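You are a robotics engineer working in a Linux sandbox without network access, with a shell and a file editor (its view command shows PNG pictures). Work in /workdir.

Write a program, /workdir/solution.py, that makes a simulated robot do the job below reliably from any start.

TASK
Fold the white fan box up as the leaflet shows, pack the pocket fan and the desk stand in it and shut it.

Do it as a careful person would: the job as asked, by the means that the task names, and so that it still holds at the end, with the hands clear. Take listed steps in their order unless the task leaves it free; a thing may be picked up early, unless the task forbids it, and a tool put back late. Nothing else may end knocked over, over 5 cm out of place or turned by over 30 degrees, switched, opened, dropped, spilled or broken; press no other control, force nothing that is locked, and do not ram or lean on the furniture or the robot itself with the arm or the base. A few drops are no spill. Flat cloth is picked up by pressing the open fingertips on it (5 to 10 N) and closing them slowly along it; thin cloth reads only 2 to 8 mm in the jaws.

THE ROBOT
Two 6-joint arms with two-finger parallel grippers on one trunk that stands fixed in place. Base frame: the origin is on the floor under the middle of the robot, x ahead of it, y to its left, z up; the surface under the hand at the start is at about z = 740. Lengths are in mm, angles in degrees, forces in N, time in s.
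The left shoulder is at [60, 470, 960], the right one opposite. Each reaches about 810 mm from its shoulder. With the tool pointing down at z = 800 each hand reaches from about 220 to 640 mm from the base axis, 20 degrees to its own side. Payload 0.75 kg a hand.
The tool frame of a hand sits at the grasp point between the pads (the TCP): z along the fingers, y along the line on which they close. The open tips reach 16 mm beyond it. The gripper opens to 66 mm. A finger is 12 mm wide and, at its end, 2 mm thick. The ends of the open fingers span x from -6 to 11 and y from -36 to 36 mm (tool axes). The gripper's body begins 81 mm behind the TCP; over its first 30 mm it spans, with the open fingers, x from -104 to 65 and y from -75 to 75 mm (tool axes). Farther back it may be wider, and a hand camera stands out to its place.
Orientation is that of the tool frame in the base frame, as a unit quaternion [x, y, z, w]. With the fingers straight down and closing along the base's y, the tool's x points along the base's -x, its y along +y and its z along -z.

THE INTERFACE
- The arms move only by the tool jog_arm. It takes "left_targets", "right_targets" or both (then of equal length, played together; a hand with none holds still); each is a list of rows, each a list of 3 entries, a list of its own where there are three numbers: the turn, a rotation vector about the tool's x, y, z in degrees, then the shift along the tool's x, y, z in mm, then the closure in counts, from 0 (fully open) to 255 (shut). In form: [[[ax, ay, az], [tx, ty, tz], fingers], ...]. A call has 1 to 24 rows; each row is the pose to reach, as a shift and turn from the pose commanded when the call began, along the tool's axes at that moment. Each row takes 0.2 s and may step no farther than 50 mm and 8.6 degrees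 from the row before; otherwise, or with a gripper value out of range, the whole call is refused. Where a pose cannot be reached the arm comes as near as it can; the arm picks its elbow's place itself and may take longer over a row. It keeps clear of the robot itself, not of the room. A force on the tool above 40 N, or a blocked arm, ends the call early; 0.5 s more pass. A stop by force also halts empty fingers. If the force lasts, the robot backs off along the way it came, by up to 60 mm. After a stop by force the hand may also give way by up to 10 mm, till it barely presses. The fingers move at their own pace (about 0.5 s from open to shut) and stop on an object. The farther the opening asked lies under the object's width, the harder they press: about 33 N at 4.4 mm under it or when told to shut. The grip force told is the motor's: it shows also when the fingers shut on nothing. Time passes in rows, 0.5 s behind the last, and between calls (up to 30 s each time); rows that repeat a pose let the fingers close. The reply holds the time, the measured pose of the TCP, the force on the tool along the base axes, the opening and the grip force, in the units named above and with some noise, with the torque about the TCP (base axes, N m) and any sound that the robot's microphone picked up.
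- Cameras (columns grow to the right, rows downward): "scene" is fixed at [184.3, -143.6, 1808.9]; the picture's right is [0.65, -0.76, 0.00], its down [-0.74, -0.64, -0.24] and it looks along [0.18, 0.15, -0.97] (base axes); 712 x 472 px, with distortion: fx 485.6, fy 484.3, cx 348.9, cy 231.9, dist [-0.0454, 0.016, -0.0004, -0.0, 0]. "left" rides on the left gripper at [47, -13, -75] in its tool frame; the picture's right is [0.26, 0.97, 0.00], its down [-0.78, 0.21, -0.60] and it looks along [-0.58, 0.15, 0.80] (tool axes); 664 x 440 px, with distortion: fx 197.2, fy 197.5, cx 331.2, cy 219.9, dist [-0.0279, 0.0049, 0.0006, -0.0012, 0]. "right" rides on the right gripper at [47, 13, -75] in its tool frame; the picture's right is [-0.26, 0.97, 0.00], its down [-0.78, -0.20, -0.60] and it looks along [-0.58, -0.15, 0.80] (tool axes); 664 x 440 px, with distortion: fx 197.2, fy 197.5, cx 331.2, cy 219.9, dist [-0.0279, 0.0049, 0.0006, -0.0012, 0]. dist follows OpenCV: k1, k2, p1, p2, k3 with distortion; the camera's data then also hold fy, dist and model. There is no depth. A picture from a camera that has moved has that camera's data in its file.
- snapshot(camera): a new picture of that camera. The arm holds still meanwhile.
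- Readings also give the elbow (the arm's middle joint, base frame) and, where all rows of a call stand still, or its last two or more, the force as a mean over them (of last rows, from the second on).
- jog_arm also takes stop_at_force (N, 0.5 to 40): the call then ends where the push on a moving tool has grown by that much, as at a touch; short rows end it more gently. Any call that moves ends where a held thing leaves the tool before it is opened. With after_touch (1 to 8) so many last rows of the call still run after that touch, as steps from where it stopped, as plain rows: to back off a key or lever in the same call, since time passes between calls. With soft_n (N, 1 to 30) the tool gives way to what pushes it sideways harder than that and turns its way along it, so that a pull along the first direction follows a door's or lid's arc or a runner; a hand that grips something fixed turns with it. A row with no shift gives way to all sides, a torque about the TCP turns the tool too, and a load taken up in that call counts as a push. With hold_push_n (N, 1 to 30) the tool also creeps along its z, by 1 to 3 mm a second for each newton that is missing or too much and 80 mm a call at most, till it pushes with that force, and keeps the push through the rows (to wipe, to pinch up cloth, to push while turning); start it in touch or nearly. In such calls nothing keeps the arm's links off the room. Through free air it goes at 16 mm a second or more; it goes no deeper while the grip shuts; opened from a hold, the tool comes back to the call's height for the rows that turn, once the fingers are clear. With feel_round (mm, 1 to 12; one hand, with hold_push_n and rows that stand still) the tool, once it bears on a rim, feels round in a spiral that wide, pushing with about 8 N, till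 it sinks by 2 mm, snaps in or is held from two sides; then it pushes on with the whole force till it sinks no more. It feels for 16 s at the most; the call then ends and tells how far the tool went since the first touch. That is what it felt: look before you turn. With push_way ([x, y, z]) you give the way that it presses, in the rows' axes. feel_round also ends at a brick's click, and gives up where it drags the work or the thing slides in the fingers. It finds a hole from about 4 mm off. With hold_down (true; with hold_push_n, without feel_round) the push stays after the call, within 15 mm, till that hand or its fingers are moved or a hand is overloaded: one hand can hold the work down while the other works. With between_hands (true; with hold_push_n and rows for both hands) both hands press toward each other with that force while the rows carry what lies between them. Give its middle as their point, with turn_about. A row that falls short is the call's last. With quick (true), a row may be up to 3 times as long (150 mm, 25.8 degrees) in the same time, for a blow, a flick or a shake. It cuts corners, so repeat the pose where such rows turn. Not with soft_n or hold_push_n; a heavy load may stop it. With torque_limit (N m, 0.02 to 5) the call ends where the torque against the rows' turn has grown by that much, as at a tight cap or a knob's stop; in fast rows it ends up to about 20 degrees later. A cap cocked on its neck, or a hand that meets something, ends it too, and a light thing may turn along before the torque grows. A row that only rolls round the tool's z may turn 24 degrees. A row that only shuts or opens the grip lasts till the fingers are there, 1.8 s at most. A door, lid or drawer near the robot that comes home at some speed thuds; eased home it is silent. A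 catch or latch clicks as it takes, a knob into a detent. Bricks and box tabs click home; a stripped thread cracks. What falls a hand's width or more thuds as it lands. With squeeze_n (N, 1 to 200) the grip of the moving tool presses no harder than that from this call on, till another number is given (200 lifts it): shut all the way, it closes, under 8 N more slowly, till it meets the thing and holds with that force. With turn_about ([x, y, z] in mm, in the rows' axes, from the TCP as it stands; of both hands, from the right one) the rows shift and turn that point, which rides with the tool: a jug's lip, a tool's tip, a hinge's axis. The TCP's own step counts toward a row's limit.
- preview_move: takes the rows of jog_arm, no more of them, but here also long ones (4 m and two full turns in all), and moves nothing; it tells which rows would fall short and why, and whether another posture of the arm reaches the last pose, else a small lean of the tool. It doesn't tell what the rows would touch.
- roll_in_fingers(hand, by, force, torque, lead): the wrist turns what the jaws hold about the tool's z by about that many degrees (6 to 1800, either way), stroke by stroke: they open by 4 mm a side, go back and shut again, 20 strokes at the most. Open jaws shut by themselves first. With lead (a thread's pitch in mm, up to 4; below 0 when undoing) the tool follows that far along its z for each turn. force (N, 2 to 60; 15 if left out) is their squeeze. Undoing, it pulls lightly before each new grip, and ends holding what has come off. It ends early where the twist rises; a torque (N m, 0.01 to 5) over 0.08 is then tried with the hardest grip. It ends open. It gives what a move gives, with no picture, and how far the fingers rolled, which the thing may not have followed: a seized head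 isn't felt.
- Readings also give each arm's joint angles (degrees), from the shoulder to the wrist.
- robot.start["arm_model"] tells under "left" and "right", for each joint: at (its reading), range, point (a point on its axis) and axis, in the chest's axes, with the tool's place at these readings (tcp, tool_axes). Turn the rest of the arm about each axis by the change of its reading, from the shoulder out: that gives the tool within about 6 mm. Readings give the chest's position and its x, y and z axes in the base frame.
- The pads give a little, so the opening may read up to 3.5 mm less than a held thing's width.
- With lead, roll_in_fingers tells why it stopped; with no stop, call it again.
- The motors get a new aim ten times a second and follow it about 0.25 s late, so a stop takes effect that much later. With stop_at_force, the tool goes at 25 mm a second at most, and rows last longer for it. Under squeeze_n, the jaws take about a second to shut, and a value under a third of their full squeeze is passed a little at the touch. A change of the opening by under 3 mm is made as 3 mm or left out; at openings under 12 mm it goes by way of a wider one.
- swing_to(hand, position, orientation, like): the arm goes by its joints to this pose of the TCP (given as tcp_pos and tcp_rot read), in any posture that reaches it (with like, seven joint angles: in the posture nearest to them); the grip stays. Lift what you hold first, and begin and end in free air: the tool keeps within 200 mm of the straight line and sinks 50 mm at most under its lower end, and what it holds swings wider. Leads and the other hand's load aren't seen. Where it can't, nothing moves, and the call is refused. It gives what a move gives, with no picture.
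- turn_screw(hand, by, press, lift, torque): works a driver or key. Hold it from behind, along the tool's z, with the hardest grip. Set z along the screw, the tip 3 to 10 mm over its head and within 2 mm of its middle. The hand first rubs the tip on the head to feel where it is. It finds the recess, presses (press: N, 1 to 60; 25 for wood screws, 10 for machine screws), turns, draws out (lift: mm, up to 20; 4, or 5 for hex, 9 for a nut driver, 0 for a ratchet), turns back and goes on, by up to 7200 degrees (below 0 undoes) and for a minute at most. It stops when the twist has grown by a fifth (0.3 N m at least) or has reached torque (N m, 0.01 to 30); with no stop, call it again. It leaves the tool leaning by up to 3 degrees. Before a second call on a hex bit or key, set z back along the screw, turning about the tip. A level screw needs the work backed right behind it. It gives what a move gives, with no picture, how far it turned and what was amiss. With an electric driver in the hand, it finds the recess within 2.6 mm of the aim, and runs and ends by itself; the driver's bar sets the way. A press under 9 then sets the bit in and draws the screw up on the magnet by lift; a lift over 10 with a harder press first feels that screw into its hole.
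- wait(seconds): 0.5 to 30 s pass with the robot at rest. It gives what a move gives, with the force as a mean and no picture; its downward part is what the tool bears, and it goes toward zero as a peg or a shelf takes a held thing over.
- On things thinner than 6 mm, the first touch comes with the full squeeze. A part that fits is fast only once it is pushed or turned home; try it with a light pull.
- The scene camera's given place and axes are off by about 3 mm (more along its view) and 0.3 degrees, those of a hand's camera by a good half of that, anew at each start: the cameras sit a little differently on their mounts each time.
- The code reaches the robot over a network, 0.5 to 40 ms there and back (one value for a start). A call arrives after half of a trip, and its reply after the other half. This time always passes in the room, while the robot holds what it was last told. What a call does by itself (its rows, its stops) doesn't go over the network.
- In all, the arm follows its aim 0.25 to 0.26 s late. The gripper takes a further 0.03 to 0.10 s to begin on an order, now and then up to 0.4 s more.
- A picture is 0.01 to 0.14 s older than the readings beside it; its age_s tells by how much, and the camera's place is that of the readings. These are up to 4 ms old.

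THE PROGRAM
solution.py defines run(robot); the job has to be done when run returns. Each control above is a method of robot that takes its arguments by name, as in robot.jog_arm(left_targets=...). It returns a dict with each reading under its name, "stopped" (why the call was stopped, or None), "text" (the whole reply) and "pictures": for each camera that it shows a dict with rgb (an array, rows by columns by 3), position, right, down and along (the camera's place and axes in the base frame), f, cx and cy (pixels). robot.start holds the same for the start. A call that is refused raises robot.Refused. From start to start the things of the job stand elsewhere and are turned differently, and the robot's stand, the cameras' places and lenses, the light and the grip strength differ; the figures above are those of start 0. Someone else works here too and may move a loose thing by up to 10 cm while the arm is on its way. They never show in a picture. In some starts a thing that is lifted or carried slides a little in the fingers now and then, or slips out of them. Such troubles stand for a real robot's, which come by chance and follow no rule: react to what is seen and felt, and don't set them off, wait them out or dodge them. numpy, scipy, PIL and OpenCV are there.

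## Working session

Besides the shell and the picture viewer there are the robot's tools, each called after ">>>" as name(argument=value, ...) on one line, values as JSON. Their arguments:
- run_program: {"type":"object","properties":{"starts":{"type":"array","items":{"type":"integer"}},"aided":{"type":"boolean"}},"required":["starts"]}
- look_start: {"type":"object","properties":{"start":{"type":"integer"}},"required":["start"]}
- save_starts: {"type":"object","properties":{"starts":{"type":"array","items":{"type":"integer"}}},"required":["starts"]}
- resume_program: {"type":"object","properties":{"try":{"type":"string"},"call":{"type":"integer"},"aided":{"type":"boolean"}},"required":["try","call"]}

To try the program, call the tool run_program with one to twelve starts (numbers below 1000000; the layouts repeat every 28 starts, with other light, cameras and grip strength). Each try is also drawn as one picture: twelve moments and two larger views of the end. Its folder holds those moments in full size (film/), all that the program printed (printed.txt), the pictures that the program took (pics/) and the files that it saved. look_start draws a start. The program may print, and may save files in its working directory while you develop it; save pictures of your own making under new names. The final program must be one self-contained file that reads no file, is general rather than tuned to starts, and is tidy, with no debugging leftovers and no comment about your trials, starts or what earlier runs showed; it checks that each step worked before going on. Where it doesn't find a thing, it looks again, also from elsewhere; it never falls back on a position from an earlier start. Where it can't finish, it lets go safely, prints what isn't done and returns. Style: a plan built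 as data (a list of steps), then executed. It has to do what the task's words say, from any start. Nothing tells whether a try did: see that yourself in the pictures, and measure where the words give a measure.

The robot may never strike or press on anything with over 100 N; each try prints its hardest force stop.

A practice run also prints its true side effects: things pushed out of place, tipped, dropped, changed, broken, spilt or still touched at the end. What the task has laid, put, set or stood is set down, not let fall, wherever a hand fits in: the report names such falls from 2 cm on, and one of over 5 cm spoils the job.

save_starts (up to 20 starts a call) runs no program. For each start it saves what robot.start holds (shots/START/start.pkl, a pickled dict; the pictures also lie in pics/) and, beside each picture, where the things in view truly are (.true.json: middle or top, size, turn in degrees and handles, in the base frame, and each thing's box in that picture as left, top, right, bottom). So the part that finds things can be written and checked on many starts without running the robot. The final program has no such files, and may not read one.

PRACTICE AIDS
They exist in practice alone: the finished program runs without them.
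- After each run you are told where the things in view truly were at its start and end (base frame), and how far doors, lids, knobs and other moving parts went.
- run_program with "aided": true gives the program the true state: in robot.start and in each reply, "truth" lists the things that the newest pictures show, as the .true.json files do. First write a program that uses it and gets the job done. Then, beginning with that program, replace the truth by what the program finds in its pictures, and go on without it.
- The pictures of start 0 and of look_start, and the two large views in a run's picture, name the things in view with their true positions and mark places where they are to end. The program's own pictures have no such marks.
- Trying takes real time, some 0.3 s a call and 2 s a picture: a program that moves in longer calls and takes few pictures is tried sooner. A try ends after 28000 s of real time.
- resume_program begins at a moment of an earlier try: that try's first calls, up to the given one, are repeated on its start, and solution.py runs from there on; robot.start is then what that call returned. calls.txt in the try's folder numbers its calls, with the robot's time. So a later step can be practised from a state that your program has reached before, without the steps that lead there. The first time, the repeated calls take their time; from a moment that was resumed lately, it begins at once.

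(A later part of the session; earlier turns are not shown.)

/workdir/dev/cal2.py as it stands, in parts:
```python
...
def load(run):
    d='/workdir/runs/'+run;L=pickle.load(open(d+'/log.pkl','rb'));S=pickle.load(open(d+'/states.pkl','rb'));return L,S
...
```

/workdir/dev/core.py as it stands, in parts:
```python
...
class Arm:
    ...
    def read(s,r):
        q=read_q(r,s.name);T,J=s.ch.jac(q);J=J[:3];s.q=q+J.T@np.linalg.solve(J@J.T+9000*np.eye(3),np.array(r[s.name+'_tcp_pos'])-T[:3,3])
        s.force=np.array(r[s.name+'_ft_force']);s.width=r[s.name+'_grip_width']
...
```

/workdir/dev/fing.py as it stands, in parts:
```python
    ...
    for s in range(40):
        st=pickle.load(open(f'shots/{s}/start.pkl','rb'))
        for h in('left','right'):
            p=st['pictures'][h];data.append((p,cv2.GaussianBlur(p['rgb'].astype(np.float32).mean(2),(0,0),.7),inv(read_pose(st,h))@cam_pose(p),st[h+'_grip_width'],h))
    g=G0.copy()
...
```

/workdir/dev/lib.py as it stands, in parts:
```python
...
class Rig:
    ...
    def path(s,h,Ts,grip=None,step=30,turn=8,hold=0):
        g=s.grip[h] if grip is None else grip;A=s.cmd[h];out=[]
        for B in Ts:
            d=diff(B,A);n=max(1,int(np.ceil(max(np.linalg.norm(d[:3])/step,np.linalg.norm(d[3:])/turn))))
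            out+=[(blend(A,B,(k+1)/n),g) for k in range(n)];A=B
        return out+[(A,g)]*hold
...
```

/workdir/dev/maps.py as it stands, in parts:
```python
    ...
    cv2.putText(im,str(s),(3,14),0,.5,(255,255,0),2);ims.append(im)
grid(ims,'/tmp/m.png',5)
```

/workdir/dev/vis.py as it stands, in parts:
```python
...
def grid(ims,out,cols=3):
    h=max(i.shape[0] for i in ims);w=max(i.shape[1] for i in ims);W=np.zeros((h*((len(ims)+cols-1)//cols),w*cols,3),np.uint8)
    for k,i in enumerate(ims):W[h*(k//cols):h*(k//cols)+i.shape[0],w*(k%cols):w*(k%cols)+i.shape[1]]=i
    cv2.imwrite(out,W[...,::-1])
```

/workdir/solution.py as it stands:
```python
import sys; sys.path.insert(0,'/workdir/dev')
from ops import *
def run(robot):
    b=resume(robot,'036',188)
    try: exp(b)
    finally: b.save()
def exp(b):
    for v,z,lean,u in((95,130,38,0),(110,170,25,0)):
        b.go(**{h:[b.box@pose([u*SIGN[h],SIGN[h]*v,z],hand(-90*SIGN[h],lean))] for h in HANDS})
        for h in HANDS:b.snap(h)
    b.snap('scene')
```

```bash
cd /workdir; for n in 035 034 033 032 079_start3; do d=$(ls -d runs/${n}* | head -1); echo "== $d"; cat $d/solution.py; done; cat runs/079_start3/out.txt; for n in 070 071 073 078 069; do echo == $n; cat runs/${n}_start21/out.txt | cut -c1-200; done
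```

```text
== runs/035_start21
import sys; sys.path.insert(0,'/workdir/dev')
from ops import *
def run(robot):
    b=resume(robot,'020',58)
    try: exp(b)
    finally: b.save()
SP=dict(left=(0,165),right=(0,-265))
def exp(b):
    grab_base(b,'right',-45)
    fold_over(b,'left',crease_frame(b,126.5,0,0),-1,30,53.2,152,along=35,ramp=6,start=8,dwell=10)
    release(b,'right');look(b)
    drag(b,flat(420,15,-10),SP);look(b)
    pinch_up(b,'left',crease_frame(b,-126.5,0,180),1,0,53.2,along=-45);look(b)
    grab_base(b,'right',45)
    fold_over(b,'left',crease_frame(b,-126.5,0,180),1,15,53.2,152,along=-35,ramp=6,start=8,dwell=10)
    release(b,'right');look(b)
    drag(b,flat(372,15,-6),SP);look(b)
    for h,sv in(('left',1),('right',-1)):
        for su in(1,-1):
            grab_base(b,OTHER[h],-45*su);fold_ear(b,h,su,sv,152);rest(b,h);release(b,OTHER[h])
        look(b)
== runs/034_start21
import sys; sys.path.insert(0,'/workdir/dev')
from ops import *
def run(robot):
    b=resume(robot,'033',90)
    try: exp(b)
    finally: b.save()
def ang(b,n='near side'):return truth_folds(b.r['truth']).get(n,-99)
def trial(b,sq,press=20,tilt=2.5,roll=-12,h='left',way=1,length=53.2,along=-45):
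    F=crease_frame(b,-126.5,0,180);R=lambda t:ry(t)@hand(90*way);P=lambda t,x,z,w:F@finger([x,along,z],R(t),way,w);x0=-7.3
    b.go(step=8,**{h:[(P(tilt,x0,10,66),66)]});b.settle(h)
    b.go(step=3,**{h:[P(tilt,x0,2.8,66),(None,None,[0,0,-press/2]),(None,None,[0,0,-press])]})
    r=b.go(hold=4,kw=dict(squeeze_n=max(sq,11)),**{h:[(None,length-3)]});w=b.arm[h].width;x=x0+(66-w)/2;o=[f"sq{sq} p{press} t{tilt} w{w} g{r[h+'_gripper_force']}"]
    r=b.go(turn=4,kw=dict(squeeze_n=sq),**{h:[(P(t,x,2.8,w),None,F[:3,:3]@[-2,0,-press]) for t in(roll/2,roll)]})
    for k in range(4):
        o.append(f"[{ang(b):.1f} w{b.r[h+'_grip_width']} g{b.r[h+'_gripper_force']}]");b.take(b.robot.wait(seconds=(1,2,4,.5)[k]))
    b.go(step=6,turn=5,**{h:[P(0,x,2.8,w),(None,None,[0,0,0])]})
    b.go(step=4,kw=dict(squeeze_n=200),**{h:[(P(0,x0,6,66),66)]*3+[P(0,x0,25,66)]});b.say(*o,'set',ang(b))
    locate(b,[b.snap('right')])
def exp(b):
    for sq,press,tilt in((6,20,2.5),(9,20,2.5),(12,20,2.5),(16,24,2.5),(20,26,2.5),(9,20,4.5),(9,20,1),(12,14,2.5)):trial(b,sq,press,tilt)
== runs/033_start21
import sys; sys.path.insert(0,'/workdir/dev')
from ops import *
def run(robot):
    b=resume(robot,'020',58)
    try: exp(b)
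    finally: b.save()
def exp(b):
    grab_base(b,'right',-45)
    fold_over(b,'left',crease_frame(b,126.5,0,0),-1,25,53.2,153,along=35,ramp=6,start=8,dwell=10)
    rest(b,'left');release(b,'right');look(b)
    drag(b,flat(418,60,-10),dict(left=(0,165),right=(0,-265)));look(b)
    pinch_up(b,'left',crease_frame(b,-126.5,0,180),1,0,53.2,along=-45);look(b)
    grab_base(b,'right',45)
    fold_over(b,'left',crease_frame(b,-126.5,0,180),1,15,53.2,158,along=-35,ramp=6,start=8,dwell=10)
    rest(b,'left');release(b,'right');look(b)
    drag(b,flat(370,25,-3),dict(left=(0,165),right=(0,-265)));look(b)
    for h,sv in(('left',1),('right',-1)):
        for su in(1,-1):
            grab_base(b,OTHER[h],-su*45)
            fold_ear(b,h,su,sv,154)
            if sv<0:nudge(b,h,su)
            rest(b,h);release(b,OTHER[h],40)
        look(b)
== runs/032_start21
import sys; sys.path.insert(0,'/workdir/dev')
from ops import *
def run(robot):
    b=resume(robot,'027',177)
    try: exp(b)
    finally: b.save()
def exp(b):
    drag(b,flat(368,10,-4),dict(left=(0,165),right=(0,-265)));look(b)
    b.go(left=[b.box@pose([30,150,110],hand(0))])
    pinch_up(b,'left',crease_frame(b,0,123.9,90),-1,0,51.6,along=-30,x0=-2.5)
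    b.go(left=[b.box@pose([30,150,110],hand(0))]);locate(b,[b.snap('right'),b.snap('scene')])
    hold(b,'right',-40,-12,lean=30,force=22,w=20)
    roll_front(b,'left')
    press_rim(b,'right')
    b.go(kw=dict(squeeze_n=30),hold=3,left=[(None,0)]);b.state('shut')
    b.snap('right');b.snap('scene')
== runs/079_start3
import sys; sys.path.insert(0,'/workdir/dev')
from ops import *
def run(robot):
    b=begin(robot)
    try: exp(b)
    finally: b.save()
def exp(b):
    drag(b,flat(335,65,-8),dict(left=(0,150),right=(0,-220)));look(b)
    Fr=crease_frame(b,126.5,0,0)
    pinch_up(b,'left',Fr,-1,25,53.2,along=35);look(b)
    grab_base(b,'right',-45)
    fold_over(b,'left',crease_frame(b,126.5,0,0),-1,30,53.2,140,along=35,ramp=6,start=8,dwell=4)
    release(b,'right');look(b)
29 cal 13 13 [0.8 1.2 2.1 1.3 1.4 1.2 0.8 1.2 1.4 1.  1.6 0.9 2. ] [ 4.2 -0.7 -0.2] [ 0.3 -0.4  0.3  0.2 -2.1 -0.6  1.   0.4  1.8 -0.1  0.   0. ] [ 1.   0.2  0.1 -3.  -1.3  1.9  1.7 -2.   1.3  0.1  0.1  0.1]
29 box err [ 4.1 -1.2  0.   0.   0.  -0.2]
29 MARK 29
31 hold l:-1.0,145.9,4.9 e-1.0,1.8,1.1 w20 F1.9,-2.9,-14.6 r:-0.8,-217.2,3.6 e-0.8,-3.1,-0.3 w20 F0.7,3.8,-13.7 
32 dragged l:10.6,226.1,4.9 e-1.7,2.9,1.0 w20 F6.4,7.0,-15.4 r:12.1,-133.1,3.5 e5.4,1.8,-0.3 w20 F-5.2,7.2,-4.6 | 335,70,742 y-7
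38 locate 3 3 [3.9 2.6 0.8] res [1.1 1.4 1.6] box [339.5  67.9] -7.2 | 335,70,742 y-7
41 down l:155.6,28.6,7.1 e2.8,-1.0,3.2 w66 F-2.3,1.0,-6.8 | 336,70,742 y-7
42 edge l:155.6,27.8,7.3 e2.8,-1.8,3.4 w56 F-6.1,1.9,-6.2 | 338,69,742 y-8
44 sq l:156.8,28.0,6.9 e1.2,-1.6,2.8 w54 F0.4,0.2,-21.0 | 339,69,742 y-8
46 held l:150.4,31.3,21.0 e-0.2,1.8,2.1 w50 F2.7,-4.1,-25.3 | 337,69,742 y-7 Fs=32
48 free l:153.1,27.7,72.7 e0.4,-1.9,0.2 w66 F-2.3,2.7,2.5 | 332,69,742 y-6 Fs=14
52 locate 3 3 [-2.7 -1.5  0.8] res [6.9 1.6 2. ] box [336.6  66.7] -6.4 | 332,69,742 y-6
54 hold r:-44.9,-10.3,6.7 e0.1,1.5,0.9 w6 F-0.8,-3.4,-20.6 
57 60 l:125.6,33.1,40.0 e3.3,3.3,2.6 w66 F-6.6,-1.9,-2.6 | 333,71,741 y-6 Fs=54
58 peak l:69.8,33.9,37.2 e5.0,4.1,3.1 w66 F-3.6,-3.4,-5.9 | 333,71,741 y-6 Fs=134
60 held l:68.8,34.4,36.0 e3.9,4.6,1.9 w66 F-6.3,-2.6,-7.3 | 333,71,741 y-6 Fbe=-5 Ffe=-5 Fs=137
62 held l:67.8,34.5,35.2 e3.0,4.7,1.1 w66 F-6.6,-2.9,-8.4 | 333,71,741 y-6 Fbe=-7 Ffe=-7
63 free l:121.0,28.2,88.0 e0.7,-1.6,-1.6 w66 F-3.6,3.4,3.1 | 333,71,741 y-6 Fbe=-1 Ffe=-1 Fs=80
68 locate 3 3 [1.  2.1 0.1] res [27.3  2.4  2. ] box [337.8  68.7] -6.2 | 333,71,742 y-6
== 070
231 60 l:50.2,134.4,32.5 e6.1,15.1,-2.3 w66 F-2.7,-14.3,-0.9 | 390,13,741 y-8 front=4 inner=20 Fbe=85 Ffe=85 Fs=92 Nbe=86 Nfe=86 Ns=88 rim=8
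232 peak l:57.3,97.5,41.8 e13.2,21.2,-0.0 w66 F-4.5,-14.3,-4.3 | 391,12,741 y-9 front=7 inner=55 rim=14
234 held l:57.1,93.9,40.9 e13.1,17.6,-1.0 w66 F-6.3,-17.9,-5.1 | 391,12,741 y-9 inner=62
235 held l:57.1,93.4,40.9 e13.0,17.2,-0.9 w66 F-6.5,-17.6,-5.0 | 391,12,741 y-9 inner=64
236 free l:45.8,132.2,86.9 e1.7,3.4,-0.8 w66 F-0.7,-1.9,0.1 | 391,12,741 y-9 front=0 inner=34 rim=1
237 l0 l:48.1,109.5,24.3 e4.4,8.8,-1.0 w66 F-2.6,-5.3,-1.9 | 391,13,741 y-9 front=3 inner=42 rim=4
238 l0 l:48.5,99.6,28.9 e4.8,1.4,2.3 w66 F-4.6,-9.6,4.2 | 391,13,741 y-9 front=6 inner=46 rim=5
239 l1 l:48.1,97.0,37.7 e4.4,0.8,2.3 w66 F-7.6,-8.6,2.4 | 391,13,741 y-9 front=14 inner=45
240 l2 l:47.7,95.4,42.7 e3.9,2.4,-1.1 w66 F-10.9,-8.2,2.8 | 391,13,741 y-9 front=18 inner=42
241 l3 l:46.7,91.2,51.1 e3.0,3.7,-2.4 w66 F-9.7,-10.5,0.7 | 391,13,741 y-9 front=26
242 l4 l:46.7,83.8,60.7 e3.0,5.2,-2.9 w66 F-9.4,-12.5,-1.1 | 391,13,741 y-9 front=36 Fs=90
243 l5 l:46.6,71.1,72.2 e2.9,3.1,0.5 w66 F-7.2,-13.8,-5.1 | 391,13,741 y-9 front=52
244 l6 l:46.0,56.6,79.4 e2.3,0.8,2.0 w66 F-8.3,-11.3,-7.1 | 391,13,741 y-9 front=65 Ffe=88
245 l7 l:45.1,42.2,81.7 e1.4,-0.5,1.3 w66 F-7.2,-9.9,-8.1 | 391,13,741 y-9 front=78 Nfe=88
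246 l8 l:44.6,30.1,82.0 e0.9,-1.5,1.2 w65 F-7.6,-6.7,-7.3 | 391,13,741 y-9 front=89 Ffe=90
247 l9 l:44.9,27.1,80.8 e1.2,2.2,0.8 w66 F-5.3,-9.7,-10.6 | 391,13,741 y-9 inner=47 Nfe=90 rim=8
248 lifted l:45.1,97.2,128.1 e1.4,1.5,-2.1 w66 F-2.2,0.4,2.0 | 391,13,741 y-9 front=45 inner=34 Ffe=86 Nfe=86 rim=2
249 r0 l:47.4,147.5,83.6 e3.2,4.5,3.2 w65 F0.4,-3.9,-3.2 | 391,13,741 y-9 front=32 inner=52 rim=6
250 r0 l:44.6,118.5,83.2 e0.4,1.3,-0.2 w66 F-0.9,-1.2,0.4 | 391,13,741 y-9 front=34 inner=34 rim=0
251 r1 l:44.2,97.8,81.7 e0.1,1.9,0.4 w66 F0.8,-4.6,-2.5 | 391,13,741 y-9 inner=36
252 r2 l:43.6,78.1,73.8 e-0.6,2.3,0.3 w66 F2.8,-6.5,-5.5 | 391,13,741 y-9 front=21 inner=69 rim=9
253 r3 l:43.0,63.2,58.3 e-1.2,3.3,-2.7 w66 F1.2,-4.8,-4.2 | 391,13,741 y-9 front=12 inner=99
254 r4 l:43.1,59.7,47.6 e-1.0,1.0,-1.5 w66 F0.5,-2.0,-4.4 | 391,13,741 y-9 front=4 inner=113
255 r5 l:42.8,57.7,42.0 e-1.4,-3.7,1.8 w66 F0.9,1.4,-5.1 | 391,13,741 y-9 front=-0 inner=121
256 m l:42.8,55.1,39.5 e-1.3,-1.9,3.1 w66 F3.1,-1.0,-5.8 | 391,13,741 y-9 inner=126
257 c l:44.3,58.4,35.7 e0.1,1.4,-0.7 w48 F1.0,-1.4,-2.6 | 391,13,741 y-9 front=15 inner=65 rim=0
258 m l:44.2,58.3,30.3 e0.1,4.8,-2.0 w48 F1.8,-3.6,-2.6 | 391,13,741 y-9
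259 c l:44.1,57.8,30.3 e-0.1,4.3,-2.1 w33 F1.8,-3.4,-2.5 | 392,13,741 y-9
260 m l:44.4,57.7,27.2 e0.3,1.7,-3.2 w33 F-2.1,1.0,1.3 | 392,13,741 y-9
261 c l:44.5,57.8,27.4 e0.4,1.8,-3.0 w25 F-2.0,0.9,1.0 | 392,13,741 y-9
262 shut l:44.6,57.7,27.6 e0.5,1.7,-2.8 w1 F-2.1,0.9,1.0 | 392,13,741 y-9
== 071
249 r0 l:45.9,171.0,75.7 e1.7,3.0,0.4 w66 F-0.8,-1.4,-0.3 | 391,13,741 y-9 front=45 inner=34 Fbe=85 Ffe=86 Fs=89 Nbe=86 Nfe=86 Ns=87 rim=2
250 r0 l:45.9,149.6,81.5 e1.7,2.8,1.1 w66 F-0.4,-2.5,-0.5 | 391,13,741 y-9 front=48 inner=37
251 r1 l:44.7,122.7,89.6 e0.5,0.8,0.5 w66 F-0.1,-3.6,-1.0 | 391,13,741 y-9 front=62 inner=38
252 r2 l:44.3,91.5,88.8 e0.1,-1.0,-0.0 w66 F-2.6,-2.3,-0.3 | 391,13,741 y-9 front=78 inner=43 Ffe=89 Nfe=88 rim=4
253 r3 l:43.6,66.4,77.2 e-0.6,0.6,-1.9 w66 F-1.3,-3.5,-1.8 | 391,13,741 y-9 front=90 inner=55 Nfe=90 rim=9
254 r4 l:44.2,61.4,67.6 e0.0,2.1,-2.0 w65 F0.7,-5.6,-4.2 | 391,13,741 y-9 inner=67 Ffe=90 rim=13
255 r5 l:45.4,58.9,60.8 e1.2,1.1,-0.8 w65 F-0.9,-4.1,-4.7 | 391,13,741 y-9 inner=78
256 r6 l:45.3,59.9,50.5 e1.2,1.7,-0.4 w66 F-0.9,-3.1,-5.1 | 391,13,741 y-9 inner=94
257 r7 l:45.3,62.2,40.8 e1.1,0.8,0.5 w66 F-0.4,-1.7,-5.7 | 391,13,741 y-9 inner=109
258 m l:45.7,57.8,38.8 e1.5,0.8,2.4 w66 F1.7,-2.4,-4.9 | 391,13,741 y-9 inner=111 rim=11
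259 c l:45.6,53.8,38.9 e1.4,-3.2,2.5 w48 F-1.7,2.4,-2.2 | 391,13,741 y-9 front=85 inner=116
260 m l:45.6,54.1,34.9 e1.4,0.6,2.5 w48 F0.1,-0.9,-3.8 | 391,13,741 y-9 front=87 inner=121
261 c l:44.5,51.0,35.1 e0.3,-2.5,2.7 w34 F0.9,0.6,-4.2 | 392,13,741 y-8 inner=124 rim=9
262 >> stopped in row 1 (left hand): the held thing left the tool; the commanded pose is now the measured one
262 m l:44.5,51.5,33.0 e0.0,0.0,0.0 w33 F0.0,0.0,0.0 | 392,14,741 y-8 inner=127
263 c l:45.5,52.6,33.1 e1.0,1.1,0.0 w25 F-0.4,-0.5,0.0 | 392,13,741 y-9 front=90 inner=134
264 shut l:45.8,52.8,33.2 e1.3,1.3,0.1 w17 F-0.5,-0.6,-0.0 | 392,10,742 y-9 rim=22
== 073
258 p0 l:43.7,57.9,29.7 e-0.4,4.4,-4.1 w46 F0.4,1.0,-3.6 r:-36.1,-5.9,7.4 e3.9,1.4,0.9 w7 F-3.5,-7.6,-18.2 | 391,13,741 y-9 front=89 inner=129 Fbe=85 Fs=88 Nbe=86 Ns=88 rim=11
259 p1 l:43.3,57.2,25.3 e-0.8,0.5,-2.5 w39 F0.4,3.8,-3.0 r:-36.1,-5.9,7.4 e3.9,1.4,0.9 w7 F-4.1,-8.1,-18.7 | 391,13,741 y-8 inner=135
260 p2 l:43.6,57.5,22.4 e-0.6,-1.7,-1.7 w34 F-0.4,10.2,-4.3 r:-36.1,-5.8,7.4 e3.9,1.4,0.9 w7 F-4.5,-10.2,-19.4 | 391,13,741 y-8 front=90 rim=16
261 p3 l:43.4,61.2,18.3 e-0.7,-0.0,-2.8 w31 F0.3,14.6,-4.7 r:-36.2,-5.8,7.5 e3.8,1.4,1.0 w7 F-5.2,-12.9,-20.0 | 391,14,741 y-8 inner=132 rim=29
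262 p4 l:42.9,62.6,16.6 e-1.2,-0.9,-2.1 w27 F1.2,19.0,-4.2 r:-36.4,-5.9,7.4 e3.6,1.4,1.0 w7 F-7.2,-19.6,-19.3 | 391,14,741 y-8 inner=130 rim=36
263 p5 l:41.9,64.9,15.4 e-2.3,-0.7,-1.8 w22 F2.7,22.0,-3.4 r:-36.8,-6.0,7.6 e3.2,1.2,1.1 w7 F-6.5,-20.7,-20.3 | 391,15,741 y-8 inner=127 rim=44
264 shut l:39.1,67.2,14.7 e-5.0,1.6,-2.5 w8 F7.6,18.0,-6.7 r:-38.2,-5.5,7.4 e1.8,1.8,1.0 w7 F-6.4,-22.8,-19.4 | 389,18,741 y-6 inner=122 Ns=90 rim=57
265 light l:39.4,67.4,14.9 e0.3,0.2,0.2 w9 F-0.1,0.0,-0.1 r:-38.2,-4.6,7.4 e1.8,2.7,0.9 w7 F-2.0,-5.9,-5.7 | 390,18,741 y-6
266 f12 l:39.5,67.5,14.6 e0.4,0.2,-0.1 w9 F-0.6,0.3,-11.6 | 390,18,741 y-6 inner=120 rim=59
267 f18 l:39.5,67.4,14.4 e0.4,0.2,-0.2 w9 F-1.3,0.9,-16.9 | 390,18,741 y-6
268 f24 l:37.7,67.9,9.9 e-1.4,0.7,-4.8 w9 F-2.6,2.3,-18.8 | 390,19,741 y-6
269 f30 l:34.7,68.2,4.4 e-4.4,1.0,-10.2 w9 F-3.3,3.8,-20.2 | 390,19,741 y-6
272 up l:41.7,70.3,107.8 e2.5,3.1,-2.2 w40 F-2.0,-0.8,2.2 | 388,23,741 y-5 front=52 inner=76 rim=34
== 078
268 rim l:40.8,68.7,15.9 e1.7,1.4,1.2 w9 F-0.2,-0.9,-1.0 r:-59.0,66.0,59.5 e1.6,1.0,0.8 w0 F-1.1,-2.4,0.3 | 391,20,742 y-7 front=90 inner=120 Fbe=85 Fs=90 Nbe=86 Ns=90 rim=59
269 f10 l:39.8,69.8,14.5 e0.7,2.6,-0.2 w9 F-0.0,-1.6,-10.1 r:-59.6,66.2,58.0 e1.1,1.1,-0.7 w0 F-2.6,-5.9,-6.8 | 390,21,741 y-6
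269 60.2 [-1.2, -2.6, 14.4] [7.3, -8.4, 4.5]
270 f15 l:39.8,69.8,14.4 e0.6,2.6,-0.3 w9 F-0.2,-1.5,-14.9 r:-59.6,66.2,57.9 e1.1,1.1,-0.8 w0 F-2.6,-6.3,-11.9 | 390,21,741 y-6 inner=119 rim=61
270 60.9 [2.8, 5.4, 20.7] [2.4, -4.6, 6.4]
271 f20 l:39.6,69.9,14.2 e0.5,2.7,-0.5 w9 F-0.1,-1.5,-14.9 r:-59.6,66.1,57.7 e1.1,1.0,-1.0 w0 F-2.6,-6.1,-16.7 | 390,21,741 y-6 inner=117 rim=63
271 62.8 [2.4, 4.2, 26.2] [3.8, -3.9, 4.8]
272 f25 l:39.6,70.1,13.3 e0.5,2.9,-1.4 w9 F-0.8,-1.0,-13.8 r:-59.8,65.7,57.2 e0.8,0.7,-1.5 w0 F-2.6,-6.3,-21.5 | 390,21,741 y-6 inner=110 rim=70
272 70.2 [2.1, 7.7, 30.6] [4.1, -3.3, 4.1]
273 >> heard: click, click
273 f30 l:39.8,70.1,12.4 e0.7,2.9,-2.3 w9 F-1.9,-0.2,-12.4 r:-59.3,65.0,56.3 e1.4,-0.1,-2.4 w0 F-3.2,-6.7,-25.6 | 390,21,741 y-6 inner=101 rim=80
273 79.8 [2.0, 5.7, 36.9] [2.9, -2.6, 2.8]
276 up l:40.1,70.8,107.3 e1.0,3.6,-2.7 w40 F-1.4,-0.7,2.2 r:-60.4,67.5,111.3 e0.2,2.4,1.3 w0 F-0.9,-2.5,0.9 | 390,21,742 y-6
== 069
424 rim l:-7.6,58.2,60.0 e2.4,0.6,-0.1 w31 F-1.9,-0.9,-18.3 | 375,0,741 y6 back=22 front=90 inner=99 Fbe=85 Fw=99 Fs=90 lid=-2 flap=52 Nbe=81 Nw=99 Ns=89 rim=80
425 s0 r:-9.1,-218.9,36.6 e0.9,1.0,-0.9 w42 F-2.3,-2.6,3.1 | 375,0,741 y6
426 s1 r:-6.6,-70.1,113.0 e3.4,-1.2,0.7 w42 F-3.2,1.6,-0.1 | 375,0,742 y6 back=86 Fbe=89 lid=6 Nbe=89
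427 s2 r:-3.2,-26.7,93.3 e6.8,-5.1,-0.6 w42 F-2.8,6.8,-3.6 | 375,0,741 y6 back=90 lid=46
428 off l:-6.4,62.0,141.3 e3.6,2.7,-3.4 w40 F-4.1,0.7,2.1 r:-6.0,-22.6,93.5 e4.0,-1.0,-0.3 w42 F-3.4,1.5,-1.5 | 372,4,741 y6
430 t0 l:-5.7,57.4,125.2 e4.3,2.7,-2.1 w40 F-3.5,0.2,1.7 r:-5.9,-22.5,93.1 e4.1,-0.9,-0.8 w42 F-4.1,-0.6,-1.1 | 372,5,741 y6 flap=69
431 t1 l:-5.7,53.8,117.1 e4.3,1.6,-1.7 w40 F-3.0,-5.1,2.5 r:-5.8,-22.2,92.8 e4.2,-0.6,-1.0 w42 F-6.5,-0.9,0.0 | 372,5,741 y6 flap=80
432 t2 l:-5.9,49.1,113.7 e4.1,0.7,0.9 w40 F-6.2,-3.5,1.3 r:-5.8,-22.2,92.7 e4.2,-0.7,-1.1 w42 F-7.9,0.7,0.5 | 372,5,741 y6 flap=89
433 t3 l:-5.9,45.8,110.4 e4.1,1.0,1.4 w40 F-5.3,-10.5,-0.3 r:-5.9,-22.2,92.7 e4.1,-0.6,-1.1 w42 F-8.9,3.2,0.7 | 372,5,741 y6 flap=98
434 t4 l:-7.0,41.6,107.5 e3.0,-1.1,2.7 w40 F-8.3,-7.2,-0.2 r:-6.1,-22.2,92.6 e3.9,-1.2,-0.6 w42 F-8.4,6.9,-0.3 | 371,5,741 y6 flap=108
435 t5 l:-13.2,37.8,102.5 e-3.2,-3.1,1.1 w40 F-5.7,-6.6,0.0 r:-6.5,-21.6,92.1 e3.5,-1.3,-0.4 w42 F-8.8,8.9,-1.3 | 371,5,741 y6 flap=119
436 t6 l:-14.7,38.5,97.0 e-4.7,-3.4,-0.3 w40 F-4.7,-4.1,1.2 r:-7.7,-19.2,92.3 e2.3,-0.1,1.2 w42 F-9.3,8.7,-2.8 | 370,7,741 y6 flap=124
437 t7 l:-13.8,41.4,88.9 e-3.8,-3.6,-1.0 w40 F-4.7,-1.1,3.1 r:-8.4,-16.5,90.2 e1.6,0.4,2.0 w42 F-9.2,8.4,-4.2 | 369,7,741 y6 lid=52
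438 t8 l:-12.4,45.1,81.5 e-2.4,-2.9,-0.8 w40 F-4.5,0.1,3.5 r:-8.9,-14.1,86.8 e1.1,0.7,1.7 w42 F-9.4,7.7,-4.6 | 368,7,741 y6 lid=57
439 t9 l:-11.4,48.6,73.6 e-1.4,-2.2,-1.1 w40 F-3.3,-1.6,3.4 r:-9.3,-11.6,82.9 e0.7,1.4,1.0 w42 F-9.2,7.4,-4.5 | 368,7,741 y6 lid=63
440 t10 l:-10.3,51.6,65.2 e-0.3,-1.4,-1.6 w40 F-3.6,-1.2,4.3 r:-10.8,-9.7,78.4 e-0.8,1.6,-0.3 w42 F-8.8,6.1,-3.7 | 367,7,741 y7 lid=69 flap=120
441 t11 l:-10.5,52.9,58.7 e-0.5,-1.8,-0.1 w40 F-1.9,-2.9,2.9 r:-10.8,-8.4,75.5 e-0.8,1.4,0.2 w42 F-8.0,6.6,-4.4 | 367,7,741 y7 lid=73
443 let l:-9.8,110.5,98.0 e0.2,0.5,-2.0 w40 F-1.2,2.1,3.1 r:-10.2,-7.3,72.9 e-0.1,2.4,-2.4 w42 F-4.2,-6.8,-0.2 | 367,11,741 y7 back=86 lid=80 flap=94
445 down r:-9.4,-3.4,58.9 e0.6,2.5,0.8 w42 F-2.1,-4.1,-6.0 | 366,9,741 y7 back=88 lid=95 flap=85
446 f r:-9.3,-3.8,58.7 e0.7,2.2,0.7 w42 F0.6,-0.8,-16.1 | 366,9,741 y7
447 free | 366,9,741 y7
448 later | 366,9,741 y7
449 {'rim': 80.5, 'front': 89.5, 'inner': 98.6, 'flap': 84.4, 'lid': 95.3, 'back': 87.9, 'near wing': 98.2, 'near side': 89.8, 'near back ear': 89.7, 'far wing': 98.9, 'far back ear': 89.5, 'far side'
```

```bash
cd /workdir; ulimit -v 2500000; export OMP_NUM_THREADS=1; cat > /tmp/a.py <<'E'
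import sys; sys.path.insert(0,'/workdir/dev')
from vis import *
ims=[]
for s in (0,5,11,14,16,22,26,33,38):
    st=pickle.load(open(f'shots/{s}/start.pkl','rb'));im=cv2.resize(st['pictures']['scene']['rgb'],(534,354),interpolation=cv2.INTER_AREA);cv2.putText(im,str(s),(4,14),0,.5,(255,255,0));ims.append(im)
grid(ims,'/tmp/m.png',3)
print(open('shots/0/pics/000_scene.true.json').read()[:1500] if 0 else '')
E
python3 /tmp/a.py; ls shots/0 shots/0/pics; python3 - <<'E'
import json,glob
for t in json.load(open(glob.glob('/workdir/shots/0/pics/*scene*.true.json')[0])):
    if 'wall' not in t['name'] and 'ear' not in t['name'] and 'lid' not in t['name']: print(t)
E
```

```text
shots/0:
pics
start.pkl

shots/0/pics:
000_left.json
000_left.png
000_left.true.json
000_right.json
000_right.png
000_right.true.json
000_scene.json
000_scene.png
000_scene.true.jsonTraceback (most recent call last):
  File "<stdin>", line 3, in <module>
TypeError: string indices must be integers, not 'str'
```

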